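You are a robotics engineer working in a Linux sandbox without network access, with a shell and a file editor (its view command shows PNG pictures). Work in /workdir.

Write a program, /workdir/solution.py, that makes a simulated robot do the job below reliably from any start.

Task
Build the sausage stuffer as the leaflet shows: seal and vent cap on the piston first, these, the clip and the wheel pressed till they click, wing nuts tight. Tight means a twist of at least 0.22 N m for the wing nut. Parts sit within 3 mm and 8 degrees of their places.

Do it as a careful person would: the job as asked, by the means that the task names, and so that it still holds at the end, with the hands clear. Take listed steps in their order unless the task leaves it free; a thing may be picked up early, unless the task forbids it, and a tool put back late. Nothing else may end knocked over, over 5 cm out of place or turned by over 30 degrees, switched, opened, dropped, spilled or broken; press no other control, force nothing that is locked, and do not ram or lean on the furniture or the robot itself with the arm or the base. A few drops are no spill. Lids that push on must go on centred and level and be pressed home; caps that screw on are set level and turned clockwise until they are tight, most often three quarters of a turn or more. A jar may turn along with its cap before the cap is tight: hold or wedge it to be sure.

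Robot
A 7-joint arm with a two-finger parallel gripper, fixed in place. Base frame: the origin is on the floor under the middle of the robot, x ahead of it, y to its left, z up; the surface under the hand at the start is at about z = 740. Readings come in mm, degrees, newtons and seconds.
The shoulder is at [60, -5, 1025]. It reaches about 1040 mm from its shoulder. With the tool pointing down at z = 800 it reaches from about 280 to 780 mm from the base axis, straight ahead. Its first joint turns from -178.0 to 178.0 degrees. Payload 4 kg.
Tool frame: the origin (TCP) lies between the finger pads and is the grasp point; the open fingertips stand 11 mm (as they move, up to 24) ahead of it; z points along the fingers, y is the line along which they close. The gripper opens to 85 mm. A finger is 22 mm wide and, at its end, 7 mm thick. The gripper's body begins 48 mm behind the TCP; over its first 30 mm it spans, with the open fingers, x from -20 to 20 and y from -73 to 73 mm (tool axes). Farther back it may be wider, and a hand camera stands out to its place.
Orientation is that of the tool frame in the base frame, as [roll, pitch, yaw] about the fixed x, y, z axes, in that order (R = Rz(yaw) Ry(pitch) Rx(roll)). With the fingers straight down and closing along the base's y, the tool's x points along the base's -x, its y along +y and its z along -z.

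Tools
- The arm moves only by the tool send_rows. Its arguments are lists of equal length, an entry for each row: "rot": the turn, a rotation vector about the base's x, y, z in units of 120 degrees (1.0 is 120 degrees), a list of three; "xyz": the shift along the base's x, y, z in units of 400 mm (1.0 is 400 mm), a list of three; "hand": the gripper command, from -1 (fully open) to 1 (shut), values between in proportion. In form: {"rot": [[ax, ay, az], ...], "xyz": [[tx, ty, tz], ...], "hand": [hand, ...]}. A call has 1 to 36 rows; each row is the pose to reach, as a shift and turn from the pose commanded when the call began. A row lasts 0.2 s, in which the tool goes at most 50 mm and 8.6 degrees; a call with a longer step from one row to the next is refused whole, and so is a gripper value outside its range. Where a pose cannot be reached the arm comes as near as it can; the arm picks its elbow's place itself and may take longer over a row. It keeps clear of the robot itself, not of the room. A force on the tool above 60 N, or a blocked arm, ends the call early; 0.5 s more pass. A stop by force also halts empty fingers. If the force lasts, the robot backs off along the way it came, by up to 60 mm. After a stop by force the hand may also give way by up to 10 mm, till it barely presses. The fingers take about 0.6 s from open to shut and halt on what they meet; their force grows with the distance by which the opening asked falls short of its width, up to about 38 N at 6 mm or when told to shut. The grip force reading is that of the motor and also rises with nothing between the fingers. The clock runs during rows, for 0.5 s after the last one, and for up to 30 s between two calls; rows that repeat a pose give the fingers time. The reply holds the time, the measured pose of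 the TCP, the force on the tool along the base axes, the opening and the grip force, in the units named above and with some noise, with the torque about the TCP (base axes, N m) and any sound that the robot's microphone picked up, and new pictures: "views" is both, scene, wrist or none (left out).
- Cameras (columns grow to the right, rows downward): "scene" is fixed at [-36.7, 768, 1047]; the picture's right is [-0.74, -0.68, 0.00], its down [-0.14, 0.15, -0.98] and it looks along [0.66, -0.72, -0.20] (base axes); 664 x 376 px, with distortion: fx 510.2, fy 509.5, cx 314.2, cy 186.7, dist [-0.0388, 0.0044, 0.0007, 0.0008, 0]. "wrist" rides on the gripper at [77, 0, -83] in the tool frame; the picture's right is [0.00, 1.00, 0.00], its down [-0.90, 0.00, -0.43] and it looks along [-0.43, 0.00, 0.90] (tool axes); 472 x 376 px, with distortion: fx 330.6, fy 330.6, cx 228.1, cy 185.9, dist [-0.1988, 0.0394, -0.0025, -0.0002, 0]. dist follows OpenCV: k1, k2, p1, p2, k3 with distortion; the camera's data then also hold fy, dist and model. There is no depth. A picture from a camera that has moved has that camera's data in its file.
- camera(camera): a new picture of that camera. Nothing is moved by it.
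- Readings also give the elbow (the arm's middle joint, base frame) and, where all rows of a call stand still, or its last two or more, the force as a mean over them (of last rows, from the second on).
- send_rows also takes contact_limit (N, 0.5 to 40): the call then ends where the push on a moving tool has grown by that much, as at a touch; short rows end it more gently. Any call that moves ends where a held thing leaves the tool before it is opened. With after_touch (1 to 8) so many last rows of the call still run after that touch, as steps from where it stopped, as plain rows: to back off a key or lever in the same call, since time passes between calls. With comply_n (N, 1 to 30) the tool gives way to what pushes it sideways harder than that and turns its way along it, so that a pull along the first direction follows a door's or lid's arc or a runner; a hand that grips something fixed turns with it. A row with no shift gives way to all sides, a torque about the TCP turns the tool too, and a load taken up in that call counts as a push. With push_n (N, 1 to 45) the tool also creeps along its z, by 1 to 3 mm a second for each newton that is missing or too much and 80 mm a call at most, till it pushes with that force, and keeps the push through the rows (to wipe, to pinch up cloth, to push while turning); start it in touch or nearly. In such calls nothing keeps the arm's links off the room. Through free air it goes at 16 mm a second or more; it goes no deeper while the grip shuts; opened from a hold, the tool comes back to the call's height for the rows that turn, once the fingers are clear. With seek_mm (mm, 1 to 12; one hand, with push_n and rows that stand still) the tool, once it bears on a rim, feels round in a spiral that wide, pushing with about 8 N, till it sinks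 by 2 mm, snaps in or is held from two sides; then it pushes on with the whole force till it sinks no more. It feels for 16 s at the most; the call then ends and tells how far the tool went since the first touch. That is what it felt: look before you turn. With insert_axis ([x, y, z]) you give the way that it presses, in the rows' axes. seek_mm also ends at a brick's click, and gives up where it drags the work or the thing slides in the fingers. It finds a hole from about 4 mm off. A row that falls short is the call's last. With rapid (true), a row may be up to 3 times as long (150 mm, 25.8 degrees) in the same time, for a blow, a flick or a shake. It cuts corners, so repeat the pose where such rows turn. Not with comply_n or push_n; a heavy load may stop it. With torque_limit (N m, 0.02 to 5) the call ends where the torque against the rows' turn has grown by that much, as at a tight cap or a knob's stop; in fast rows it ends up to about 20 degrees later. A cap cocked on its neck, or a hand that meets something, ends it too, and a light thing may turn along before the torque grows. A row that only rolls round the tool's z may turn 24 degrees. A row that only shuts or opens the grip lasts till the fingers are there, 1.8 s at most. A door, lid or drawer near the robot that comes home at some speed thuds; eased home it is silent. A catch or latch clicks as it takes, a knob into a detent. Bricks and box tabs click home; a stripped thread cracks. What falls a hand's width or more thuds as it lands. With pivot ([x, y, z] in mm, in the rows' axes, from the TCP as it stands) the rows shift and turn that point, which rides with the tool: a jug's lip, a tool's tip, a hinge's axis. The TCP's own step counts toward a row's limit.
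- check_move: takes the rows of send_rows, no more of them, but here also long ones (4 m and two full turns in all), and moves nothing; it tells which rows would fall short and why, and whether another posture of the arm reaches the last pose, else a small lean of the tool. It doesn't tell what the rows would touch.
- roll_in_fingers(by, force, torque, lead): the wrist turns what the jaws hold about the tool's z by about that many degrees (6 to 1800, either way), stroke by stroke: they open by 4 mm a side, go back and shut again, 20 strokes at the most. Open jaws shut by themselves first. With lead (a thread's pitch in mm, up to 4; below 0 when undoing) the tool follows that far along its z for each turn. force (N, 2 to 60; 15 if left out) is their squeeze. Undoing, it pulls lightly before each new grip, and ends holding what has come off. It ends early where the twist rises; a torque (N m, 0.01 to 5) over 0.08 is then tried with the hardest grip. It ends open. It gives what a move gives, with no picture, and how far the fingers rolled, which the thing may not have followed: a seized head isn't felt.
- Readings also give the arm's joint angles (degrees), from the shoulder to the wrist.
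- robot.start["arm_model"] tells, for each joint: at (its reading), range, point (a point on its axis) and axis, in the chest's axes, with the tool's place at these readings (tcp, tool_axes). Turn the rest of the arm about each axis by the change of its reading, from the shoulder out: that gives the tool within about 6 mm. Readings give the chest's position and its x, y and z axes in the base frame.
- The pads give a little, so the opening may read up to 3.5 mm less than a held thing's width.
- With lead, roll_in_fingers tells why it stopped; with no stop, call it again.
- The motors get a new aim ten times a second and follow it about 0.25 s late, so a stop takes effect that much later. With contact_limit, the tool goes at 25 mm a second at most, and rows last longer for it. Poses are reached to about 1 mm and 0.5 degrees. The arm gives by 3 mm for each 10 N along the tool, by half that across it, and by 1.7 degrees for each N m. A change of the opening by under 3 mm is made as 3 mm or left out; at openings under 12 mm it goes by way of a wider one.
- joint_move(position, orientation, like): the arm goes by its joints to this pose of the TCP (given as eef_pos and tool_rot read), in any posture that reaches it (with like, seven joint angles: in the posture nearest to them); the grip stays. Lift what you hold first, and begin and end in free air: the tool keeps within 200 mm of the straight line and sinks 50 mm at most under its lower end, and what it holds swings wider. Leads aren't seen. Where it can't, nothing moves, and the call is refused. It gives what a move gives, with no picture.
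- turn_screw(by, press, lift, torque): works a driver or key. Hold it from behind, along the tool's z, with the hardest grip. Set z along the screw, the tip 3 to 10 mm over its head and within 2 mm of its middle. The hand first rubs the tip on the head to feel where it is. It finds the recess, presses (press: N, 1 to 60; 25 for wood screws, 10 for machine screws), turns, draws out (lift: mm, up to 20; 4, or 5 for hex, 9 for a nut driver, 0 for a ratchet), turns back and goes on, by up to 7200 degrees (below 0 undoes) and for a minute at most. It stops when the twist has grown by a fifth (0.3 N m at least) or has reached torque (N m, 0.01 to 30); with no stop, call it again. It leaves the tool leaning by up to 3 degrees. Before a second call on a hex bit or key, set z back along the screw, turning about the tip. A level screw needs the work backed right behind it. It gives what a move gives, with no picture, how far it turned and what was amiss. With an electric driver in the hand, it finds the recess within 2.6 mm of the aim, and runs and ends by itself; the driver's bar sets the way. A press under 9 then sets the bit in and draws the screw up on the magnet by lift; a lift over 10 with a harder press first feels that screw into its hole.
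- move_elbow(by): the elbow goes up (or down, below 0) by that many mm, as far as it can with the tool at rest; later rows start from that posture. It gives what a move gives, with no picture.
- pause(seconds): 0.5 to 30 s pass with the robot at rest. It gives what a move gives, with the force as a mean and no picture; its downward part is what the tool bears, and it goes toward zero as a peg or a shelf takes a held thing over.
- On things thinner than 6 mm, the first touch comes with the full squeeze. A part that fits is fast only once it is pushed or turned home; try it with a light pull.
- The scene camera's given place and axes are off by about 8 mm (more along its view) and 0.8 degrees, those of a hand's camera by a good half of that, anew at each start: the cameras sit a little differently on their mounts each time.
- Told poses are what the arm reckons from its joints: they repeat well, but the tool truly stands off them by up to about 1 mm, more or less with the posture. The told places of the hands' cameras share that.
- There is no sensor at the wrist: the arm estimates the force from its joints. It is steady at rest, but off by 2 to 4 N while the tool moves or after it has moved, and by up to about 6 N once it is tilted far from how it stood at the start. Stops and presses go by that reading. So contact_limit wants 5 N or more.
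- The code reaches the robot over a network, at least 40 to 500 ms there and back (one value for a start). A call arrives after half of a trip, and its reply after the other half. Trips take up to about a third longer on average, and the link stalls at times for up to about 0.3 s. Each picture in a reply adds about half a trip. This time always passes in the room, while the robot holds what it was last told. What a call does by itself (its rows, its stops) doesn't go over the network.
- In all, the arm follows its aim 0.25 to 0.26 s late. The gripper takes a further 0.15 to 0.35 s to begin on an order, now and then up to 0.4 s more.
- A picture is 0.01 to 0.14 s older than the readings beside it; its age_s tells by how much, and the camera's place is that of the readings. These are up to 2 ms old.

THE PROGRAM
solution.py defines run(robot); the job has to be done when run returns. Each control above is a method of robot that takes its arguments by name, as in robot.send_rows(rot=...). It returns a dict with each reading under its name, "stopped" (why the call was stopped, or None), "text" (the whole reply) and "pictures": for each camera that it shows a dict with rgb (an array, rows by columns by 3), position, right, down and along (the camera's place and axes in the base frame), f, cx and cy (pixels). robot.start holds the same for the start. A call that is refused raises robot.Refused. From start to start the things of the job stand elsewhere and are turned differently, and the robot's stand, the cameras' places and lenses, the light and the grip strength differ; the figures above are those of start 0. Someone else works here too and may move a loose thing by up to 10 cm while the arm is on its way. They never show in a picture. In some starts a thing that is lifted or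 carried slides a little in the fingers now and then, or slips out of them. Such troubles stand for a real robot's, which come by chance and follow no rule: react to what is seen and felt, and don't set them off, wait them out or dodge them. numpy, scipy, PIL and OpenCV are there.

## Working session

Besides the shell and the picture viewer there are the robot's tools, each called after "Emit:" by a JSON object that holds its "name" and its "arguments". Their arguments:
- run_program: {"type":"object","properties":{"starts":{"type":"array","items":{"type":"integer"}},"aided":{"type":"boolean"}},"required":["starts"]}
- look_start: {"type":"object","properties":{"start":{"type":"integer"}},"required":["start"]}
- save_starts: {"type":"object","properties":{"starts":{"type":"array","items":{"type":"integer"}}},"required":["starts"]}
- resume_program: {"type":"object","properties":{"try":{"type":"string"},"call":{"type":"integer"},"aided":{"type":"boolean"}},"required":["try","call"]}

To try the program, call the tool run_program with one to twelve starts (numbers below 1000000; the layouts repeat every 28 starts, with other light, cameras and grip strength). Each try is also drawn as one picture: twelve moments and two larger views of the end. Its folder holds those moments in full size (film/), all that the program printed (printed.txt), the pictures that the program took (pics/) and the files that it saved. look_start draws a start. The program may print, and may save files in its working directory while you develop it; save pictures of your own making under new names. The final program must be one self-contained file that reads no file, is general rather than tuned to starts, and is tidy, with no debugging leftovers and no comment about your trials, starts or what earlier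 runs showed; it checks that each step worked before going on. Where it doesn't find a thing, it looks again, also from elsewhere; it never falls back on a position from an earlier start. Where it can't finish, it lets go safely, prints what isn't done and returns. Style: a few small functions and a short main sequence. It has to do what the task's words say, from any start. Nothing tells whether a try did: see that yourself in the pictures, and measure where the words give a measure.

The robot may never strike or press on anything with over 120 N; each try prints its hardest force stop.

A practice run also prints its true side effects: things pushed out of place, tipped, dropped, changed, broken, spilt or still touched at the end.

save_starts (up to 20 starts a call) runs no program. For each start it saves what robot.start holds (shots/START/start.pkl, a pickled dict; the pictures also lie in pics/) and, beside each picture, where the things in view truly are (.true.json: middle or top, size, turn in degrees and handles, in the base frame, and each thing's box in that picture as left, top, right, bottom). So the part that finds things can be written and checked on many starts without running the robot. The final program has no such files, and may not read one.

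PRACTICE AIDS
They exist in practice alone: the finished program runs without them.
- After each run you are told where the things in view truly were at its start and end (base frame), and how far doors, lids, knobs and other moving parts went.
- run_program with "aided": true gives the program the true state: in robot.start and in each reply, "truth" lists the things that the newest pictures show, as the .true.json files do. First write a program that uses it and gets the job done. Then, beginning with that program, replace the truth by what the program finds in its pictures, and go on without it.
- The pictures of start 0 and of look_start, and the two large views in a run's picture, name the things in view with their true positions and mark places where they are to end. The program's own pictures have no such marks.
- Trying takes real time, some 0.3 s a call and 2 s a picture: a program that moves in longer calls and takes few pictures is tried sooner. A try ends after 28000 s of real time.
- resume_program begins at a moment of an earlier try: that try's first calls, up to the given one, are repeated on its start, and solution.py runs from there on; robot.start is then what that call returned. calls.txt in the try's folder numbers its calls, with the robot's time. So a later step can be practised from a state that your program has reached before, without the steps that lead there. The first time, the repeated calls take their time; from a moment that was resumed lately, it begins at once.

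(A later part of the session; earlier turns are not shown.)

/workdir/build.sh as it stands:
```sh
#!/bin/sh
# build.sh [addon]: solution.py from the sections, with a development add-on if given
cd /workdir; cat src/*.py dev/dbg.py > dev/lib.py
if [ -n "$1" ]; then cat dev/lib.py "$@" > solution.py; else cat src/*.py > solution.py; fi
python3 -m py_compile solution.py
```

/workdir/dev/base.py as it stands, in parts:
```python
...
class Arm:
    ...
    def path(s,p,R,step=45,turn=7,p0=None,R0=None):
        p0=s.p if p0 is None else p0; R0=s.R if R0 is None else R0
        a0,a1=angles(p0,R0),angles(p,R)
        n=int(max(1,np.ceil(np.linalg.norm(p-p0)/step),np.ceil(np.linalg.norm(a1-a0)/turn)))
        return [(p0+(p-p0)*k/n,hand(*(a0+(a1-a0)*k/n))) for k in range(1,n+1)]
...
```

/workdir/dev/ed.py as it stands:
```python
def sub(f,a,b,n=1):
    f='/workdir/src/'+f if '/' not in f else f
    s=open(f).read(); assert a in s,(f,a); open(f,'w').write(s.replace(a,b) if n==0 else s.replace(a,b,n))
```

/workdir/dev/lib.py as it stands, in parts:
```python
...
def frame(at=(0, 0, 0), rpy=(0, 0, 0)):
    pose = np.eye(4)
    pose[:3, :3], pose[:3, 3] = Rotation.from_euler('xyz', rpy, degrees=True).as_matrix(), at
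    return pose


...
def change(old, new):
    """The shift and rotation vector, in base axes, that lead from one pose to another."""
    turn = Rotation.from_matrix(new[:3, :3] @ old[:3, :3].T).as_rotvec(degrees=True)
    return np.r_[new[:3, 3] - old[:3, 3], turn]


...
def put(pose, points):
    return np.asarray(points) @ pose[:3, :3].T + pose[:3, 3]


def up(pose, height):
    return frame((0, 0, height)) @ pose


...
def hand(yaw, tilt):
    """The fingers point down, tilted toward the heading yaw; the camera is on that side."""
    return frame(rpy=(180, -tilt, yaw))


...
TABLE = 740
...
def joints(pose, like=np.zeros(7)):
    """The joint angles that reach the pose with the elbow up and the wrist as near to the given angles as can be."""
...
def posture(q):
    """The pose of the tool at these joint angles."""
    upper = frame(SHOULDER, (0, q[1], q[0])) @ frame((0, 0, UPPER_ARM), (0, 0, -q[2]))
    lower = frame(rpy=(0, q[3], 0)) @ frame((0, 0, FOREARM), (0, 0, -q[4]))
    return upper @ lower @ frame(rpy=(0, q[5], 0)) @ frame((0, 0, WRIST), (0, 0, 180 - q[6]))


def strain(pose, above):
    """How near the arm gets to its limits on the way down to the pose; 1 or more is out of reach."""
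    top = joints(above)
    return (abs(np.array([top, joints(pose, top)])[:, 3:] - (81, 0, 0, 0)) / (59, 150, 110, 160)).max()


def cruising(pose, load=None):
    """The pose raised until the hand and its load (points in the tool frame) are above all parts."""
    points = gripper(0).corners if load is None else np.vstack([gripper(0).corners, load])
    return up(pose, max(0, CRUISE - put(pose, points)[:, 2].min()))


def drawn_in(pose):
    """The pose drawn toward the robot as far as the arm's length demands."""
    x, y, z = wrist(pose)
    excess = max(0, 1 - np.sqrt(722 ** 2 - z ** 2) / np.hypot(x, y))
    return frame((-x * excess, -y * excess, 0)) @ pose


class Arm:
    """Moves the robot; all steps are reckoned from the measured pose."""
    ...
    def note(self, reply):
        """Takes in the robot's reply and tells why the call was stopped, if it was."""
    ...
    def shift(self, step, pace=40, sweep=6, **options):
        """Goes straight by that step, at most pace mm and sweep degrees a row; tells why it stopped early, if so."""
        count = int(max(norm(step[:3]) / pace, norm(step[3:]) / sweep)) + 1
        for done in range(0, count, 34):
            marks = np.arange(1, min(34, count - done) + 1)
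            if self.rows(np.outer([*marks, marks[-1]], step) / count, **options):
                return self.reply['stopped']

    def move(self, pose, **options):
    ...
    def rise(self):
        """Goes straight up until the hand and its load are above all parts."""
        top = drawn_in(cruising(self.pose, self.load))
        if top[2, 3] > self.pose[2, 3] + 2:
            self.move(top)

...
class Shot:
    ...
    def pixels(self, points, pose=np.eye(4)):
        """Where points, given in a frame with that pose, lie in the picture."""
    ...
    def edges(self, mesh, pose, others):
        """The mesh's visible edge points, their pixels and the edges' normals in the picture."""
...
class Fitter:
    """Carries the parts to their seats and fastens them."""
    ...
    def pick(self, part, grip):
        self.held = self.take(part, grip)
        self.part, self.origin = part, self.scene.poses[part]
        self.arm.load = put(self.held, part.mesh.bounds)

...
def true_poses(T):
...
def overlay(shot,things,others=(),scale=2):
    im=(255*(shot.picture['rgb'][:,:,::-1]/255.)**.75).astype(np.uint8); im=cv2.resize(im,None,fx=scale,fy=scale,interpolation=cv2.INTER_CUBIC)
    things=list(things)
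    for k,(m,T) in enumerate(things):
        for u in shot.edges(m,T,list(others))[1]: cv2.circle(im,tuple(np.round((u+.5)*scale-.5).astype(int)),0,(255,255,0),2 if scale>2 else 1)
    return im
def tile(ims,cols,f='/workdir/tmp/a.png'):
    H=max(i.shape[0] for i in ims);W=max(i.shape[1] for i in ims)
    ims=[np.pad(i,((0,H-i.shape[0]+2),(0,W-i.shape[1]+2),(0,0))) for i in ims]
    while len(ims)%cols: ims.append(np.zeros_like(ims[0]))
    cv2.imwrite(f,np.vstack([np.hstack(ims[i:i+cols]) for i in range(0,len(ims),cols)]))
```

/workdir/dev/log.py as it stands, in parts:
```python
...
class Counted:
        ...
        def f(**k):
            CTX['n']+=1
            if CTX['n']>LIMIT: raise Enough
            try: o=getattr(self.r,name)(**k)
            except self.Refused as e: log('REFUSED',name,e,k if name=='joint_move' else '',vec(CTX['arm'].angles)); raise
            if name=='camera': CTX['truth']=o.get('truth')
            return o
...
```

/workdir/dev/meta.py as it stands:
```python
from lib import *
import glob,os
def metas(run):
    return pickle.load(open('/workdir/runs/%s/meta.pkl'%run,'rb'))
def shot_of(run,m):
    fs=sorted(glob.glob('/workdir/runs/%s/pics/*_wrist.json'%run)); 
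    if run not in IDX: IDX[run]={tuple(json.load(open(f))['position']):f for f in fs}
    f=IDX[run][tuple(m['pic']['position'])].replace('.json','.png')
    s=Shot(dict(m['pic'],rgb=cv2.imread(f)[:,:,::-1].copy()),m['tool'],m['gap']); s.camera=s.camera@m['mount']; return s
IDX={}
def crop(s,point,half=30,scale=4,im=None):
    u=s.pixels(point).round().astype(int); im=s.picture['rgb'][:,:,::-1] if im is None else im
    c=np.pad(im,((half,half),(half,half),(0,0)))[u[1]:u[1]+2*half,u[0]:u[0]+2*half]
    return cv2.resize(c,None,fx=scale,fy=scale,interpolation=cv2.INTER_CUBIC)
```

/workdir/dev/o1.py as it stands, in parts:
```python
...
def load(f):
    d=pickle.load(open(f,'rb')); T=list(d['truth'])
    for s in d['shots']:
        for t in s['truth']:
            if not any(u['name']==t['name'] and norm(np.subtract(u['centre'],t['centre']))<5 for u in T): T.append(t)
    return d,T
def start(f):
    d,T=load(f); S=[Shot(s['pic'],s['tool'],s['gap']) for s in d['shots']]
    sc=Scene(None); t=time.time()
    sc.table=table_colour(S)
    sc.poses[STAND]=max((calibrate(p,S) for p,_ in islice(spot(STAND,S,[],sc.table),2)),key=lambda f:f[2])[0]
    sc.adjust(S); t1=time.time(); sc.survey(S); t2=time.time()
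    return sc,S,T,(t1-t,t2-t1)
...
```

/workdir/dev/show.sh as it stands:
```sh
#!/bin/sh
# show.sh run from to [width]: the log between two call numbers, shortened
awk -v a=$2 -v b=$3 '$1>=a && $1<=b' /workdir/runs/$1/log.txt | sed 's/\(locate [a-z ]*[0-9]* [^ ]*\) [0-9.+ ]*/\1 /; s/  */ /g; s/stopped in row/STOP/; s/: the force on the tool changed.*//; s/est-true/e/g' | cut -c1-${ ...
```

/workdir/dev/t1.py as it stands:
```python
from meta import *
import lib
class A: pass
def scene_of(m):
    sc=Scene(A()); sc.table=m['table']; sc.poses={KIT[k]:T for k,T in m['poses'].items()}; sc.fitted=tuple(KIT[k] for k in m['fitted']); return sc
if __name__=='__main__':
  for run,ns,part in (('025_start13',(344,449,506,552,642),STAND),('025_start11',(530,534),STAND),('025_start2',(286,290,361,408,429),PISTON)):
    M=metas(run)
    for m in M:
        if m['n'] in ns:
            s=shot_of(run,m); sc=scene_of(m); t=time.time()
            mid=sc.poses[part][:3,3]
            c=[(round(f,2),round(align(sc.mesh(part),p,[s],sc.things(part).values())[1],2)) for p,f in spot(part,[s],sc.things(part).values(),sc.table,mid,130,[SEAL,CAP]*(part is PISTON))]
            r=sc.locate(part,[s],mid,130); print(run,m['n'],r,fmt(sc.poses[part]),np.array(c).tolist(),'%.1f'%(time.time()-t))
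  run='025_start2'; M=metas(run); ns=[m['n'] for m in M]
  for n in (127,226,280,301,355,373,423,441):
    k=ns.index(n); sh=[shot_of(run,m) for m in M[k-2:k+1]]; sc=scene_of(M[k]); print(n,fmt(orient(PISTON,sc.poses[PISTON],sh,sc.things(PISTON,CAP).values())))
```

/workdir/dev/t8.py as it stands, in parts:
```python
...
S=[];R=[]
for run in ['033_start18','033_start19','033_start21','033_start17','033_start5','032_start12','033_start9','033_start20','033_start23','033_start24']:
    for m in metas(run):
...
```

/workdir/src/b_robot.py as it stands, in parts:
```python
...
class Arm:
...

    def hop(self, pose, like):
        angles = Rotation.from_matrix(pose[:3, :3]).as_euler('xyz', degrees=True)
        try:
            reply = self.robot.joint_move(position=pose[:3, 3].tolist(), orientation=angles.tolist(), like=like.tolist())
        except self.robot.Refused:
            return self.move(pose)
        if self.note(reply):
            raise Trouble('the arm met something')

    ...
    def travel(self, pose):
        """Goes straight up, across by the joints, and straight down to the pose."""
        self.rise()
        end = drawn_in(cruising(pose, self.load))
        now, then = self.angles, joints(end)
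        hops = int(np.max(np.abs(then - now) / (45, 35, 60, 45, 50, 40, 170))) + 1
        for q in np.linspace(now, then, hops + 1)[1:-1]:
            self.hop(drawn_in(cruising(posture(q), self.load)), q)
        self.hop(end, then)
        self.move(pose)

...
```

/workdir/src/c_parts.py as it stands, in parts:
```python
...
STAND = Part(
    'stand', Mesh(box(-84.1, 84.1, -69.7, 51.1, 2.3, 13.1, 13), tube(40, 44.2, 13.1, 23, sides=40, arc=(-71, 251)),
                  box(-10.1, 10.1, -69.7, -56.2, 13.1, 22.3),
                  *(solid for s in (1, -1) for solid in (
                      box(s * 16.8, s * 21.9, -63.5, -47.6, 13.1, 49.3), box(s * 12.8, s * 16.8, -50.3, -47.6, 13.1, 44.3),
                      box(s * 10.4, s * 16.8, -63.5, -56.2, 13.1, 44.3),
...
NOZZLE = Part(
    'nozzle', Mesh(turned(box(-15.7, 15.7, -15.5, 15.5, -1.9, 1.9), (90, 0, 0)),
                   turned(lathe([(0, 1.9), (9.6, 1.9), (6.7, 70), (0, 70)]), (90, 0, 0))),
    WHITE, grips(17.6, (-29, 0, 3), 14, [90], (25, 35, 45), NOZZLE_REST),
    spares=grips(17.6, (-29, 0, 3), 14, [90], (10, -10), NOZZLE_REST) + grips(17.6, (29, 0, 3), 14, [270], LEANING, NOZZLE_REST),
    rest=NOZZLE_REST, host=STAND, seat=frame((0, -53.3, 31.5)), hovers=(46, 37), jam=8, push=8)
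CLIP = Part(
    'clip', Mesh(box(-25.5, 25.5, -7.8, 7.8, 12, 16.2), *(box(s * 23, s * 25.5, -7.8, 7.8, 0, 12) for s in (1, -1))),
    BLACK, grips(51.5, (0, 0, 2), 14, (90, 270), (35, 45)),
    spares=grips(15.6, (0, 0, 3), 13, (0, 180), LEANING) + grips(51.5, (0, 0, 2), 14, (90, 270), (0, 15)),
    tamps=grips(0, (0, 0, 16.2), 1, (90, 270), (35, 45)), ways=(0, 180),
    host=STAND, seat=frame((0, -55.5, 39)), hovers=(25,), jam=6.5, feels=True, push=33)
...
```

```bash
cd /workdir; grep -h REFUSED runs/034_start17/log.txt runs/033*/log.txt runs/027*/log.txt | python3 -c "
import sys,re
for l in sys.stdin:
    print(re.sub(r'(\d+)\.\d+',r'\1',l).replace('REFUSED joint_move it found no way there; nothing moved','').replace('position','').replace('orientation','')[:200].rstrip())"; dev/show.sh 034_start17 176 190 120; dev/show.sh 034_start17 686 745 150 | grep locate; grep "locate nozzle" runs/034_start17/log.txt | tail -7 | cut -c1-150
```

```text
 130    254     {'': [568, -92, 969], '': [180, -45, -30], 'like': [3, 16, 0, 123, -90, -22, 65]} (12 18 6 113 -38 9 59)
 183    356   {'': [625, 72, 975], '': [165, -39, 33], 'like': [-1, 21, -7, 115, -41, 3, 64]} (-6 16 -11 123 -89 -25 65)
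 185    360   {'': [549, 52, 984], '': [165, -3, 76], 'like': [4, 25, -3, 107, 6, 31, 63]} (-26 24 -41 113 -111 -13 139)
 503   1015     {'': [712, -82, 1032], '': [130, -21, 75], 'like': [-13, 24, -0, 105, 78, -12, -5]} (-4 29 -1 94 64 17 45)
 505   1017     {'': [617, -11, 1019], '': [180, -56, 30], 'like': [-22, 20, 0, 116, 90, -41, -55]} (-33 26 -28 104 37 -0 40)
 798   1586   {'': [471, 360, 1002], '': [169, -37, 59], 'like': [40, 21, 0, 118, -30, 2, 45]} (50 17 6 124 -78 -27 46)
 800   1589   {'': [444, 248, 1032], '': [165, -1, 97], 'like': [36, 20, 0, 110, 8, 35, 54]} (7 19 -42 111 -134 -20 153)
 229    421     {'': [670, -70, 971], '': [138, -21, 66], 'like': [-9, 24, -0, 110, 84, -5, -18]} (2 24 0 106 67 23 27)
 231    424     {'': [615, -30, 969], '': [180, -48, 27], 'like': [-21, 23, 0, 114, 98, -34, -62]} (-20 25 -14 110 44 0 23)
 234    426     {'': [544, 219, 973], '': [-143, -20, -47], 'like': [28, 17, -0, 122, -82, -8, 16]} (24 14 1 119 -60 23 -33)
 236    428     {'': [551, 111, 969], '': [180, -48, -18], 'like': [34, 18, 0, 123, -95, -36, 55]} (53 16 30 121 -21 4 -46)
 243    470     {'': [646, -18, 969], '': [180, -47, 17], 'like': [-13, 23, 0, 114, 86, -22, -63]} (-18 22 -1 112 30 0 -60)
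 232    471     {'': [610, 86, 969], '': [180, -48, 28], 'like': [-3, 20, 0, 119, 80, -23, -57]} (-1 24 -4 107 65 12 -14)
 275    534     {'': [493, 446, 974], '': [-139, -23, -26], 'like': [50, 26, 1, 110, -69, -7, 5]} (83 27 2 115 -82 -37 46)
 277    537     {'': [589, 271, 972], '': [-143, 15, -61], 'like': [17, 25, 0, 105, -56, 23, -36]} (50 24 2 109 -95 -6 30)
 279    540     {'': [561, 46, 970], '': [179, 34, -118], 'like': [-14, 24, 0, 100, -43, 54, -77]} (-18 35 -55 103 -144 -20 62)
 228    422     {'': [667, 100, 971], '': [-141, 18, -85], 'like': [1, 25, 0, 105, -61, 17, -39]} (13 24 0 110 -89 -16 12)
 230    424     {'': [576, 79, 970], '': [179, 34, -117], 'like': [-10, 25, 0, 99, -43, 52, -81]} (-29 33 -46 104 -137 -12 46)
 276    534     {'': [570, 295, 974], '': [140, -22, 103], 'like': [23, 24, -2, 115, 69, -8, -3]} (17 24 -4 122 83 -40 -41)
 278    536     {'': [599, 200, 972], '': [144, 15, 109], 'like': [29, 24, -1, 108, 56, 24, 35]} (26 21 1 113 103 -10 -37)
 280    539     {'': [535, 125, 970], '': [180, 34, 135], 'like': [35, 24, 0, 101, 42, 56, 74]} (70 30 57 108 151 -19 -66)
 200    339     {'': [673, 53, 969], '': [180, -47, 16], 'like': [-1, 24, 0, 111, 77, -13, -65]} (5 31 -2 91 35 26 -57)
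 159    314     {'': [585, 273, 975], '': [-141, -2, -52], 'like': [24, 25, 0, 110, -49, 9, -28]} (46 22 1 126 -56 -30 31)
 161    318     {'': [595, 188, 970], '': [-180, 35, -113], 'like': [2, 28, 0, 94, -43, 49, -88]} (-1 26 -35 106 -142 -15 69)
  86    178     {'': [588, 223, 972], '': [180, -49, -5], 'like': [40, 24, 0, 113, -92, -33, 59]} (54 35 -5 92 -48 3 55)
 219    428     {'': [671, 199, 975], '': [-139, 19, -78], 'like': [11, 27, 0, 102, -63, 16, -40]} (24 26 2 108 -88 -19 6)
 221    431     {'': [574, 159, 970], '': [-180, 34, -108], 'like': [-0, 27, 0, 95, -42, 53, -82]} (-17 35 -43 101 -133 -11 40)
 213    419     {'': [604, -4, 975], '': [144, -4, 75], 'like': [2, 21, -0, 116, 45, 9, 28]} (-10 20 -1 129 45 -29 -25)
 215    423     {'': [571, -25, 970], '': [180, 35, 127], 'like': [16, 23, 0, 103, 45, 48, 82]} (31 19 36 112 157 -17 -85)
 256    513     {'': [592, 285, 971], '': [138, -19, 103], 'like': [24, 23, -0, 112, 85, -6, -16]} (24 25 -0 105 66 26 26)
 258    515     {'': [406, 373, 969], '': [180, -47, 83], 'like': [24, 20, 0, 119, 102, -40, -57]} (10 24 -18 111 45 0 26)
 206    372     {'': [623, 54, 969], '': [180, -47, 30], 'like': [-9, 22, 0, 115, 92, -28, -62]} (-4 25 -4 107 77 4 -18)
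 215    421     {'': [622, 130, 969], '': [180, -48, 31], 'like': [1, 22, 0, 116, 80, -22, -58]} (18 24 -9 108 64 10 -10)
  84    201     {'': [299, 500, 1024], '': [-150, 3, -15], 'like': [58, 26, -0, 109, -33, 18, -46]} (46 18 -23 112 -99 -22 34)
  86    203     {'': [327, 329, 996], '': [175, -2, -39], 'like': [52, 31, -0, 100, 2, 52, -93]} (17 29 -62 97 -147 -40 74)
  88    206     {'': [445, 122, 971], '': [-179, -49, -79], 'like': [46, 35, 0, 92, 38, 86, -140]} (19 31 -53 87 -154 -79 65)
 209    471     {'': [613, 62, 969], '': [180, -48, -14], 'like': [20, 21, 0, 119, -84, -25, 59]} (22 22 5 110 -53 9 34)
 177 348 align clip d (-0.1 -0.2 0.0 0.0 0.0 -0.1) m 0.82 [581.8 -101.3 740.0 | 0.0 0.0 -120.1] e (-0.2 -2.3 0.1) yaw -1
 181 354 set_down [568.1 -155.8 747.8 | -90.0 0.0 15.0]
 183 356 REFUSED joint_move it found no way there; nothing moved {'position': [625.0499423883841, 72.37256002340668, 975
 185 360 REFUSED joint_move it found no way there; nothing moved {'position': [549.3717974907775, 52.841173526798165, 98
 188 364 TROUBLE a pose was out of reach
 188 364 recover
 188 364 set_down [581.8 -101.3 740.0 | 0.0 0.0 -120.1]
 690 1357 locate nozzle 0.42+0.27 [551.5 -179.7 741.9 | -90.0 0.0 41.1] e (0.5 -0.7 -0.1) yaw 41/41 tilt 90
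 703 1386 locate nozzle 0.35 [551.0 -179.9 741.9 | -90.0 -0.0 131.0] 
 708 1396 locate nozzle 0.40 [551.3 -179.9 741.9 | -90.0 0.0 41.0] e (0.3 -0.9 -0.1) yaw 41/41 tilt 90
 721 1424 locate nozzle 0.41+0.23 [551.0 -180.0 741.9 | -90.0 0.0 41.0] 
 654   1292  locate nozzle 0.69+0.83 0.69+0.39 0.45+0.24 0.33 [444.7 223.1 755.7 | 8.0 0.0 -93.3] est-true (0.0 -1.0 -0.0) yaw -93/-93 tilt 8
 690   1357   locate nozzle 0.42+0.27 0.42+0.25 0.38 0.70+0.72 0.70+0.38 0.70+0.37 0.70+0.73 0.70+0.38 0.70+0.38 0.70+0.73 0.70+0.36 0.70+0.36 0.70+0.
 703   1386   locate nozzle 0.35 0.34 0.33 0.56+0.66 0.56+0.42 0.56+0.43 0.56+0.64 0.56+0.43 0.56+0.44 0.56+0.65 0.56+0.42 0.56+0.46 0.56+0.64 0.56+0.
 708   1396   locate nozzle 0.40 0.39 0.36 0.65+0.76 0.65+0.43 0.65+0.44 0.65+0.78 0.65+0.42 0.65+0.42 0.65+0.77 0.65+0.39 0.65+0.44 0.65+0.77 0.65+0.
 721   1424   locate nozzle 0.41+0.23 0.37 0.36 0.60+0.68 0.60+0.45 0.60+0.46 0.60+0.69 0.60+0.44 0.60+0.46 0.60+0.68 0.60+0.43 0.60+0.46 0.60+0.69 0.
 749   1484   locate nozzle 0.75+0.83 0.75+0.41 0.47+0.26 0.41+0.22 0.52+0.42 0.52+0.40 0.52+0.43 0.52+0.41 0.45+0.16 0.43+0.22 [646.9 387.6 755.7 | 8
 759   1505   locate nozzle 0.76+0.76 0.76+0.28 0.51+0.21 0.46+0.22 0.49+0.19 0.48+0.22 0.25 [647.0 387.2 755.7 | 8.0 0.0 -105.2] 
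```

```bash
cd /workdir; python3 -c "
import pickle
s=pickle.load(open('shots/0/start.pkl','rb')) if __import__('os').path.exists('shots/0/start.pkl') else None
m=s['arm_model']; print([j['range'] for j in (m['joints'] if isinstance(m,dict) else m)])"; cat > dev/trav.py <<'E'


# ======== travel experiment
def hop2(self,pose,like):
    angles = Rotation.from_matrix(pose[:3, :3]).as_euler('xyz', degrees=True)
    try: reply = self.robot.joint_move(position=pose[:3, 3].tolist(), orientation=angles.tolist(), like=like.tolist())
    except self.robot.Refused: self.refused+=1; return False
    self.note(reply); self.mis=max(self.mis,abs(self.angles-like).max()); return True
def travel_a(self,end):
    now, then = self.angles, joints(end)
    hops = int(np.max(np.abs(then - now) / (45, 35, 60, 45, 50, 40, 170))) + 1
    for q in np.linspace(now, then, hops + 1)[1:-1]:
        p=drawn_in(cruising(posture(q), self.load))
        if not hop2(self,p,q): self.move(p)
    if not hop2(self,end,then): self.move(end)
def travel_b(self,end):
    now, then = self.angles, joints(end)
    hops = int(np.max(np.abs(then - now) / (45, 35, 60, 45, 50, 40, 170))) + 1
    for q in np.linspace(now, then, hops + 1)[1:]:
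        if not hop2(self,drawn_in(cruising(posture(q), self.load)) if abs(q-then).max()>1e-6 else end,q):
            for k in np.linspace(self.angles,q,7)[1:]: self.move(drawn_in(cruising(posture(k), self.load)))
    self.move(end)
def run(robot):
    arm=Arm(robot); rng=np.random.default_rng(1); P=[]
    while len(P)<70:
        r,a=rng.uniform(350,700),rng.uniform(-15,50)
        p=up(frame((60,0,TABLE+15),(0,0,a))@frame((r,0,0)),0); p=frame(p[:3,3])@hand(rng.uniform(0,360),rng.choice([-45,30,45,50,55,60]))
        if strain(p,cruising(p))<1 and (len(P)%2 or joints(cruising(p))[5]<10): P.append(up(drawn_in(cruising(p)),0))
    home=arm.pose
    for name,fn in (('a',travel_a),('b',travel_b)):
        out=[]
        for p in P:
            arm.refused=arm.mis=0; q0=arm.angles
            try: fn(arm,p); res='%d/%.0f'%(arm.refused,abs(arm.angles-joints(p))[2:].max())
            except Trouble as e:
                res='%d/FAIL'%arm.refused
                if not hop2(arm,home,joints(home)): arm.shift(change(arm.pose,home))
            out.append(res)
        print(name,' '.join(out))
E
./build.sh dev/trav.py
```

```text
Traceback (most recent call last):
  File "<string>", line 4, in <module>
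    m=s['arm_model']; print([j['range'] for j in (m['joints'] if isinstance(m,dict) else m)])
                                                  ~^^^^^^^^^^
KeyError: 'joints'
```

Emit:
{"name": "run_program", "arguments": {"starts": [17]}}

```text
start 17: the program ran to its end; ended at 1269 s after 491 calls; force stops 0; side effects: none; picture: runs/035_start17/film.png
truly, at the start (base frame, mm): stuffer stand middle [606.0, 194.0, 824.0], turned -89.0 degrees; stuffer barrel middle [634.0, 398.0, 797.0], turned -69.0 degrees; stuffing nozzle middle [411.0, 226.0, 751.0], turned -93.0 degrees; stuffer piston middle [650.0, -11.0, 822.0], turned -152.0 degrees; stuffer crosshead middle [437.0, 17.0, 751.0], turned -46.0 degrees; nozzle clip middle [395.0, 462.0, 748.0], turned -100.0 degrees; piston seal middle [483.0, 422.0, 745.0], turned -95.0 degrees; vent cap middle [358.0, 126.0, 746.0], turned -11.0 degrees; wing nut middle [475.0, 95.0, 750.0], turned -108.0 degrees; wing nut middle [391.0, 328.0, 750.0], turned 162.0 degrees; hand wheel middle [700.0, -118.0, 752.0], turned 58.0 degrees
truly, at the end (base frame, mm): stuffer stand middle [606.0, 194.0, 824.0], turned -89.0 degrees; stuffer barrel middle [634.0, 398.0, 797.0], turned -69.0 degrees; stuffing nozzle middle [411.0, 226.0, 751.0], turned -93.0 degrees; stuffer piston middle [650.0, -11.0, 822.0], turned -152.0 degrees; stuffer crosshead middle [437.0, 17.0, 751.0], turned -46.0 degrees; nozzle clip middle [395.0, 462.0, 748.0], turned -100.0 degrees; piston seal middle [483.0, 422.0, 745.0], turned -95.0 degrees; vent cap middle [358.0, 126.0, 746.0], turned -11.0 degrees; wing nut middle [475.0, 95.0, 750.0], turned -108.0 degrees; wing nut middle [391.0, 328.0, 750.0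], turned 162.0 degrees; hand wheel middle [700.0, -118.0, 752.0], turned 58.0 degrees
a 0/2 0/2 0/3 0/1 0/2 0/0 0/2 0/1 0/2 0/1 0/0 0/0 0/1 0/2 0/1 0/1 0/1 0/0 0/0 0/1 0/2 0/1 0/0 0/0 0/0 0/3 0/1 0/3 0/2 0/3 0/1 0/2 0/0 0/1 0/0 0/3 0/1 0/3 0/2 0/2 0/3 0/0 0/1 0/0 0/2 0/3 0/0 0/1 0/1 0/1 0/1 0/0 0/1 0/0 0/3 0/1 0/0 0/2 0/1 0/1 0/1 0/1 0/2 0/1 0/1 0/1 0/1 0/1 0/2 0/3
b 0/1 0/2 0/2 0/0 0/2 0/0 0/2 0/0 0/1 0/0 0/0 0/1 0/0 0/1 0/1 0/1 0/1 0/0 0/1 0/1 0/3 0/1 0/1 0/1 0/1 0/2 0/1 0/3 0/2 0/3 0/1 0/2 0/1 0/1 0/1 0/3 0/0 0/3 0/2 0/1 0/3 0/1 0/1 0/1 0/1 0/2 0/1 0/2 0/0 0/1 0/0 0/0 0/2 0/1 0/1 0/1 0/1 0/1 0/2 0/2 0/1 0/1 0/1 0/1 0/0 0/1 0/1 0/1 0/2 0/3
```

```bash
cd /workdir; python3 - <<'E'
s=open('dev/trav.py').read()
s=s.replace("    arm=Arm(robot); rng","    f=Fitter(robot); arm=f.arm; sc=f.scene; sc.poses=true_poses(robot.start['truth']); sc.refine=lambda *a,**k: None; sc.shoot=lambda: None\n    f.pick(CLIP,CLIP.spares[0]); arm.rise(); arm.load=None\n    rng")
s=s.replace("P.append(up(drawn_in(cruising(p)),0))","P.append(drawn_in(up(cruising(p),15)))").replace("len(P)<70","len(P)<50")
s=s.replace("print(name,' '.join(out))","print(name,' '.join(out),arm.gap)")
open('dev/trav.py','w').write(s)
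E
./build.sh dev/trav.py
```

```text
(no output)
```

Emit:
{"name": "run_program", "arguments": {"starts": [17], "aided": true}}

```text
start 17: the program crashed; ended at 29 s after 11 calls; force stops 0; side effects: none; picture: runs/036_start17/film.png
truly, at the start (base frame, mm): stuffer stand middle [606.0, 194.0, 824.0], turned -89.0 degrees; stuffer barrel middle [634.0, 398.0, 797.0], turned -69.0 degrees; stuffing nozzle middle [411.0, 226.0, 751.0], turned -93.0 degrees; stuffer piston middle [650.0, -11.0, 822.0], turned -152.0 degrees; stuffer crosshead middle [437.0, 17.0, 751.0], turned -46.0 degrees; nozzle clip middle [395.0, 462.0, 748.0], turned -100.0 degrees; piston seal middle [483.0, 422.0, 745.0], turned -95.0 degrees; vent cap middle [358.0, 126.0, 746.0], turned -11.0 degrees; wing nut middle [475.0, 95.0, 750.0], turned -108.0 degrees; wing nut middle [391.0, 328.0, 750.0], turned 162.0 degrees; hand wheel middle [700.0, -118.0, 752.0], turned 58.0 degrees
truly, at the end (base frame, mm): stuffer stand middle [606.0, 194.0, 824.0], turned -89.0 degrees; stuffer barrel middle [634.0, 398.0, 797.0], turned -69.0 degrees; stuffing nozzle middle [411.0, 226.0, 751.0], turned -93.0 degrees; stuffer piston middle [650.0, -11.0, 822.0], turned -152.0 degrees; stuffer crosshead middle [437.0, 17.0, 751.0], turned -46.0 degrees; nozzle clip middle [385.0, 394.0, 748.0], turned -100.0 degrees; piston seal middle [483.0, 422.0, 745.0], turned -95.0 degrees; vent cap middle [358.0, 126.0, 746.0], turned -11.0 degrees; wing nut middle [475.0, 95.0, 750.0], turned -108.0 degrees; wing nut middle [391.0, 328.0, 750.0], turned 162.0 degrees; hand wheel middle [700.0, -118.0, 752.0], turned 58.0 degrees
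Traceback (most recent call last):
  File "solution.py", line 1323, in run
    f.pick(CLIP,CLIP.spares[0]); arm.rise(); arm.load=None
    ~~~~~~^^^^^^^^^^^^^^^^^^^^^
  File "solution.py", line 1009, in pick
    self.held = self.take(part, grip)
                ~~~~~~~~~^^^^^^^^^^^^
  File "solution.py", line 1005, in take
    raise Trouble(f'the fingers missed the {part.name}')
<run_path>.Trouble: the fingers missed the clip
```

```bash
cd /workdir; python3 - <<'E'
s=open('dev/trav.py').read()
s=s.replace("sc.refine=lambda *a,**k: None;","sc.refine=lambda *a,**k: sc.poses.update(true_poses(robot.camera(camera='wrist')['truth']));")
open('dev/trav.py','w').write(s)
E
./build.sh dev/trav.py
```

```text
(no output)
```

Emit:
{"name": "run_program", "arguments": {"starts": [26], "aided": true}}

```text
start 26: the program ran to its end; ended at 1005 s after 457 calls; force stops 0; side effects: stuffer clip is still touched; picture: runs/037_start26/film.png
truly, at the start (base frame, mm): stuffer stand middle [570.0, 300.0, 824.0], turned -89.0 degrees; stuffer barrel middle [591.0, 490.0, 797.0], turned -57.0 degrees; stuffing nozzle middle [427.0, 413.0, 751.0], turned -110.0 degrees; stuffer piston middle [598.0, 112.0, 822.0], turned -136.0 degrees; stuffer crosshead middle [480.0, 113.0, 751.0], turned -132.0 degrees; nozzle clip middle [361.0, 498.0, 748.0], turned 38.0 degrees; piston seal middle [501.0, 567.0, 745.0], turned -25.0 degrees; vent cap middle [576.0, 20.0, 746.0], turned -162.0 degrees; wing nut middle [363.0, 310.0, 750.0], turned 101.0 degrees; wing nut middle [359.0, 84.0, 750.0], turned 71.0 degrees; hand wheel middle [706.0, 20.0, 752.0], turned 103.0 degrees
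truly, at the end (base frame, mm): stuffer stand middle [570.0, 300.0, 824.0], turned -89.0 degrees; stuffer barrel middle [591.0, 490.0, 797.0], turned -57.0 degrees; stuffing nozzle middle [427.0, 413.0, 751.0], turned -110.0 degrees; stuffer piston middle [598.0, 112.0, 822.0], turned -136.0 degrees; stuffer crosshead middle [480.0, 113.0, 751.0], turned -132.0 degrees; nozzle clip middle [372.0, 311.0, 971.0], turned -34.0 degrees; piston seal middle [501.0, 567.0, 745.0], turned -25.0 degrees; vent cap middle [576.0, 20.0, 746.0], turned -162.0 degrees; wing nut middle [363.0, 310.0, 750.0], turned 101.0 degrees; wing nut middle [359.0, 84.0, 750.0], turned 71.0 degrees; hand wheel middle [706.0, 20.0, 752.0], turned 103.0 degrees
a 0/2 0/1 0/1 0/1 0/1 0/1 0/1 0/1 0/2 0/2 0/2 0/2 0/3 0/2 2/83 4/168 0/1 0/0 2/81 0/1 0/3 0/1 0/1 0/0 0/3 0/1 0/2 0/0 0/3 0/4 0/1 0/2 0/1 0/1 0/0 0/3 0/1 3/FAIL 0/2 3/169 0/1 3/169 0/1 2/FAIL 0/1 0/2 0/0 0/1 0/2 0/1 16.7
b 0/2 0/1 0/1 0/0 0/0 0/1 0/2 0/0 0/2 0/1 0/1 0/4 0/2 0/2 2/89 3/173 0/1 0/0 2/80 0/1 0/3 0/0 0/1 0/1 0/2 0/2 0/1 0/0 0/3 0/3 0/0 0/2 0/1 0/1 0/0 0/2 0/1 2/3 1/54 0/1 0/1 1/1 0/1 1/0 0/2 0/2 0/1 0/1 0/1 0/1 16.7
```

```bash
cd /workdir/dev; cat > /tmp/e.py <<'E'
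from ed import sub
sub('b_robot.py','''    def hop(self, pose, like):
        angles''','''    def aloft(self, q):
        return drawn_in(cruising(posture(q), self.load))

    def hop(self, pose, like):
        """Goes to the pose by the joints or, if that is refused, in short straight steps along the same way."""
        angles''')
sub('b_robot.py','''            return self.move(pose)
''','''            for q in np.linspace(self.angles, like, 7)[1:-1]:
                self.move(self.aloft(q))
            return self.move(pose)
''')
sub('b_robot.py','''self.hop(drawn_in(cruising(posture(q), self.load)), q)''','''self.hop(self.aloft(q), q)''')
E
PYTHONPATH=. python3 /tmp/e.py; cd ..; for r in 20 21; do awk '/===== fit the nozzle/{f=1} /===== fit the clip/{f=0} f' runs/033_start$r/log.txt | sed 's/  */ /g; s/est-true/e/g; s/stopped in row/STOP/; s/: the force on the tool changed.*//' | grep "SIGHT\|TROUBLE\|IN \| \. \|align nozzle d.* m 0.[0-4]" | cut -c1-140 | head -40; echo; done
```

```text
 384 719 SIGHT nozzle px 1.4 old e (-1.3 -0.1 -0.8) yaw -73/-74 tilt 1 fit e (-1.3 -0.4 -0.8) yaw -73/-74 tilt 1
 386 721 SIGHT nozzle px 1.8 old e (-0.4 -0.1 -0.3) yaw -73/-74 tilt 0 fit e (-0.4 0.1 -0.3) yaw -73/-74 tilt 0
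 388 725 . [556.0 126.6 817.5 | 179.9 -16.8 16.1] F (-1.1 0.4 -0.1) Tz -0.06 gap 17.6 STOP 8
 389 726 . [556.2 127.2 816.4 | 179.9 -17.0 16.1] F (-1.6 0.3 3.0) Tz 0.00 gap 17.6 
 392 729 align nozzle d (6.3 1.5 -4.3 0.4 -1.2 -0.4) m 0.38 [594.2 137.4 804.5 | 1.3 -0.1 -73.8] e (4.5 0.9 -1.3) yaw -74/-73 tilt 15
 392 729 TROUBLE the nozzle has shifted in the fingers
 396 738 . [502.8 272.3 770.9 | 179.7 -24.8 16.6] F (0.6 1.3 2.7) Tz -0.05 gap 17.2 STOP 10
 418 774 . [504.1 272.4 912.2 | 179.8 -25.2 16.6] F (-1.1 1.8 0.0) Tz -0.15 gap 9.2 STOP 5: the held thing left the tool; th 
 418 774 TROUBLE it slipped out of the fingers
 424 781 align nozzle d (0.2 -0.0 0.1 0.0 0.1 -0.3) m 0.33 [587.6 135.3 771.6 | -0.1 0.0 -73.7] e (19.9 -169.3 20.6) yaw -74/-41 tilt 8
 428 792 align nozzle d (-0.5 0.2 -3.3 -0.0 -0.1 -1.1) m 0.26 [586.9 135.6 768.2 | 0.1 -0.0 -74.5] e (19.0 -168.5 17.2) yaw -74/-41 tilt 8
 432 799 align nozzle d (-0.5 0.2 -1.5 0.0 -0.2 -0.8) m 0.25 [586.9 135.5 770.0 | 0.2 -0.0 -74.2] e (19.1 -168.7 18.9) yaw -74/-41 tilt 8
 457 838 SIGHT nozzle px 0.2 old e (-0.3 0.4 -0.8) yaw -73/-73 tilt 0 fit e (-0.3 0.3 -0.8) yaw -73/-73 tilt 0
 459 840 SIGHT nozzle px 0.4 old e (-0.7 0.1 -0.1) yaw -74/-74 tilt 0 fit e (-0.7 0.0 -0.1) yaw -74/-74 tilt 0
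 466 849 . [556.2 126.3 823.3 | 179.8 -16.7 16.2] F (-1.3 0.9 2.6) Tz -0.04 gap 18.0 STOP 5
 469 851 SIGHT nozzle px 0.6 old e (-0.1 -0.3 -0.7) yaw -73/-73 tilt 1 fit e (-0.1 -0.1 -0.7) yaw -73/-73 tilt 1
 476 864 . [555.4 127.3 789.4 | 179.8 -17.1 16.4] F (0.7 1.7 1.1) Tz -0.18 gap 18.0 STOP 23
 477 865 . [555.6 127.4 789.3 | 179.8 -17.2 16.3] F (0.8 1.8 2.8) Tz -0.20 gap 18.0 
 477 865 IN nozzle (-0.0 0.9 -0.1 -0.1 -0.4 -0.2)
 478 867 . [555.5 127.4 789.1 | 179.9 -17.4 16.4] F (-1.2 1.2 8.6) Tz -0.15 gap 18.0 
 479 868 . [554.9 127.4 789.4 | 179.8 -17.1 16.2] F (0.9 0.7 1.8) Tz -0.25 gap 18.0 

 393 723 align nozzle d (4.1 1.7 -1.6 1.1 -3.3 -0.2) m 0.45 [565.3 298.9 816.6 | 3.5 0.8 -80.2] e (3.8 2.1 -3.5) yaw -80/-80 tilt 0
 393 723 TROUBLE the nozzle has shifted in the fingers
 397 733 . [420.7 442.6 769.0 | -179.8 -25.4 -10.6] F (1.5 -2.4 7.5) Tz 0.10 gap 17.5 
 422 780 SIGHT nozzle px 4.2 old e (-0.8 0.1 0.0) yaw -80/-80 tilt 0 fit e (-0.5 1.6 -0.3) yaw -80/-80 tilt 0
 424 782 SIGHT nozzle px 0.7 old e (-0.4 1.6 -0.7) yaw -80/-80 tilt 0 fit e (-0.4 1.4 -0.7) yaw -80/-80 tilt 0
 428 788 . [528.4 289.2 823.0 | 178.9 -17.1 9.8] F (0.7 -2.1 1.5) Tz 0.11 gap 17.5 STOP 6
 429 789 . [527.2 288.7 821.8 | 178.9 -17.2 9.8] F (-0.3 -2.0 2.9) Tz 0.05 gap 17.5 
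 430 790 . [527.3 288.8 821.6 | 178.9 -17.3 9.9] F (-0.1 -2.0 4.8) Tz 0.05 gap 17.5 
 433 792 SIGHT nozzle px 5.2 old e (-0.6 1.3 1.4) yaw -80/-81 tilt 8 fit e (-0.4 1.4 -0.5) yaw -80/-81 tilt 8
 440 802 . [530.8 289.1 825.4 | 179.6 -10.4 9.3] F (1.1 -1.8 1.9) Tz 0.03 gap 17.5 STOP 5
 441 803 . [530.1 289.5 824.5 | 179.6 -10.5 9.3] F (0.9 -1.3 2.3) Tz -0.05 gap 17.5 
 442 804 . [530.2 289.7 824.3 | 179.5 -10.7 9.3] F (-0.3 -1.8 5.5) Tz -0.02 gap 17.5 
 445 807 SIGHT nozzle px 2.2 old e (-1.3 1.5 0.3) yaw -80/-81 tilt 5 fit e (-1.2 1.1 0.3) yaw -80/-81 tilt 5
 450 815 . [529.7 290.3 804.4 | 179.3 -10.2 9.3] F (0.8 -1.4 1.4) Tz 0.02 gap 17.5 STOP 16
 451 817 . [529.7 290.4 804.2 | 179.4 -10.3 9.3] F (-0.3 -1.9 3.9) Tz 0.00 gap 17.5 
 454 819 SIGHT nozzle px 1.9 old e (-1.1 0.9 0.8) yaw -80/-80 tilt 5 fit e (-1.1 1.2 0.8) yaw -80/-80 tilt 5
 461 828 . [529.7 290.4 824.0 | 179.4 -10.8 9.4] F (0.7 -1.3 2.7) Tz 0.07 gap 17.5 STOP 6
 462 830 . [528.8 290.2 823.4 | 179.6 -10.5 9.4] F (1.1 -0.4 3.9) Tz 0.07 gap 17.5 
 465 832 SIGHT nozzle px 3.8 old e (-0.7 1.7 1.3) yaw -80/-81 tilt 7 fit e (-1.5 1.6 -1.1) yaw -80/-81 tilt 7
 470 839 . [530.8 290.3 824.7 | 179.5 -6.3 9.3] F (0.6 -2.0 2.2) Tz 0.14 gap 17.5 STOP 7
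 471 841 . [530.7 290.6 824.2 | 179.6 -6.4 9.4] F (0.7 -1.3 3.1) Tz 0.15 gap 17.5 
 474 843 SIGHT nozzle px 2.9 old e (-1.9 1.9 0.2) yaw -80/-80 tilt 8 fit e (-0.9 2.0 -0.2) yaw -80/-80 tilt 8
 476 846 . [531.4 289.5 824.5 | -179.6 -2.1 8.8] F (-2.3 -1.3 0.9) Tz -0.04 gap 17.5 STOP 7
 477 848 . [531.9 289.4 823.3 | -179.6 -2.5 8.8] F (0.4 -0.7 2.3) Tz -0.06 gap 17.5 
 478 849 . [532.0 289.5 823.1 | -179.7 -2.6 8.7] F (-0.6 -1.1 5.1) Tz -0.07 gap 17.5 
 481 851 align nozzle d (0.0 -0.1 3.5 0.6 -7.2 0.5) m 0.46 [559.2 296.6 812.0 | 7.2 -0.8 -79.7] e (-1.1 1.5 -0.3) yaw -80/-81 tilt 12
 481 851 SIGHT nozzle px 6.0 old e (-1.4 1.9 0.5) yaw -80/-81 tilt 12 fit e (-1.1 1.5 -0.3) yaw -80/-81 tilt 12
 486 859 . [534.5 292.3 817.4 | -179.7 4.4 8.6] F (1.5 -2.5 1.6) Tz 0.07 gap 17.5 STOP 10
 487 861 . [534.5 292.4 817.3 | -179.7 4.3 8.6] F (0.6 -3.8 4.6) Tz 0.05 gap 17.5 
 490 863 align nozzle d (-0.6 0.0 -0.8 0.0 -1.3 -0.2) m 0.31 [557.9 296.0 807.8 | 1.5 -0.3 -80.6] e (-1.6 1.4 -1.1) yaw -81/-81 tilt 10
 490 863 SIGHT nozzle px 1.5 old e (-1.0 1.3 0.5) yaw -80/-81 tilt 10 fit e (-1.0 1.4 0.5) yaw -80/-81 tilt 10
 496 871 . [536.9 291.2 827.8 | -179.4 4.8 8.6] F (-0.6 -1.4 1.5) Tz -0.02 gap 17.5 STOP 5
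 497 872 . [537.2 291.4 827.6 | -179.3 4.6 8.6] F (-1.4 -1.9 4.3) Tz -0.02 gap 17.5 
 498 873 TROUBLE it does not go in
 502 882 . [428.2 441.4 777.1 | -179.7 -3.6 -11.4] F (0.8 -2.1 2.9) Tz 0.00 gap 17.5 STOP 10
 530 931 SIGHT nozzle px 3.7 old e (-1.2 0.2 -0.5) yaw -80/-80 tilt 1 fit e (-1.3 1.5 -0.3) yaw -80/-80 tilt 1
 532 933 SIGHT nozzle px 0.7 old e (-1.0 1.9 -0.4) yaw -80/-80 tilt 0 fit e (-1.0 2.1 -0.4) yaw -80/-80 tilt 0
 540 943 . [526.2 289.8 819.3 | 179.5 -16.9 9.4] F (0.0 -2.4 3.8) Tz 0.08 gap 18.0 STOP 7
 543 946 SIGHT nozzle px 1.3 old e (-1.0 2.4 0.2) yaw -80/-80 tilt 0 fit e (-0.9 2.1 0.2) yaw -80/-80 tilt 0
 552 960 . [528.1 290.2 790.6 | 179.5 -16.4 9.3] F (0.2 -2.1 2.2) Tz -0.06 gap 18.0 STOP 22
```

```bash
cd /workdir; dev/show.sh 033_start21 420 425 150 | grep align; dev/show.sh 033_start21 528 546 150 | grep align; grep calibrate runs/033_start21/log.txt | tail -2 | cut -c1-120; cd dev; cat > t6.py <<'E'
from t1 import *
ims=[]
for run,ns in (('033_start21',(393,424,532)),('033_start20',(386,459))):
    for m in metas(run):
        if m['n'] not in ns: continue
        s=shot_of(run,m); sc=scene_of(m); pose=s.tool@m['held']
        o=overlay(s,[(NOZZLE.mesh,pose)],scale=4); u=(s.pixels(put(pose,(0,-8,0)))*4).astype(int)
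        for p in s.edges(STAND.mesh,sc.poses[STAND],[(NOZZLE.mesh,pose)])[1]: cv2.circle(o,tuple(np.round((p+.5)*4-.5).astype(int)),0,(0,255,255),2)
        ims.append(o[max(0,u[1]-330):u[1]+330,u[0]-200:u[0]+200])
tile(ims,5)
E
python3 t6.py
```

```text
 422 780 align nozzle d (0.2 1.8 -0.1 0.7 -0.2 0.4) m 0.69 [559.0 298.5 817.8 | 0.2 0.4 -80.0] e (-0.5 1.6 -0.3) yaw -80/-80 tilt 0
 422 780 align stand d (0.2 -0.1 0.0 0.0 0.0 0.3) m 0.53 [611.9 305.4 740.0 | 0.0 0.0 -80.3] e (-1.3 1.9 1.6) yaw -80/-80 tilt 0
 424 782 align nozzle d (0.3 -0.1 0.1 -0.1 -0.3 0.0) m 0.72 [559.3 296.3 808.5 | 0.5 0.2 -80.0] e (-0.2 1.5 -0.7) yaw -80/-80 tilt 0
 424 782 align stand d (0.2 -0.3 0.0 0.0 0.0 -0.0) m 0.49 [612.0 305.1 740.0 | 0.0 0.0 -80.3] e (-1.1 1.6 1.6) yaw -80/-80 tilt 0
 530 931 align nozzle d (-0.1 1.5 0.6 0.6 -0.5 0.2) m 0.75 [559.2 298.3 818.2 | 0.8 0.2 -80.2] e (-1.3 1.5 -0.3) yaw -80/-80 tilt 1
 530 931 align stand d (0.1 -0.3 0.0 0.0 0.0 0.3) m 0.51 [611.8 305.4 740.0 | 0.0 0.0 -80.3] e (-1.4 1.8 1.6) yaw -80/-80 tilt 0
 532 933 align nozzle d (-0.0 0.2 -0.4 -0.0 -0.2 0.0) m 0.77 [559.5 296.0 808.3 | 0.3 -0.1 -80.1] e (-1.0 2.1 -0.9) yaw -80/-80 tilt 0
 532 933 align stand d (0.1 -0.0 0.0 0.0 0.0 0.0) m 0.50 [611.9 305.4 740.0 | 0.0 0.0 -80.3] e (-1.3 1.8 1.6) yaw -80/-80 tilt 0
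 543 946 align nozzle d (0.3 -0.2 -0.3 -0.0 -0.6 0.1) m 0.72 [559.8 296.1 808.8 | 0.3 -0.3 -79.9] e (-0.7 2.1 -0.4) yaw -80/-80 tilt 0
 543 946 align stand d (0.1 -0.1 0.0 0.0 0.0 0.0) m 0.48 [612.0 305.3 740.0 | 0.0 0.0 -80.3] e (-1.1 1.7 1.6) yaw -80/-80 tilt 0
  28     37  calibrate [623.8 308.9 740.0 | 0.0 0.0 -81.0] (-3.1 -1.1 -1.9 0.1 0.2 -0.2) m 0.71
  49    108  calibrate [624.9 309.4 740.0 | 0.0 0.0 -81.2] (-1.1 -1.2 -0.4 -0.0 0.1 0.0) m 0.67
```

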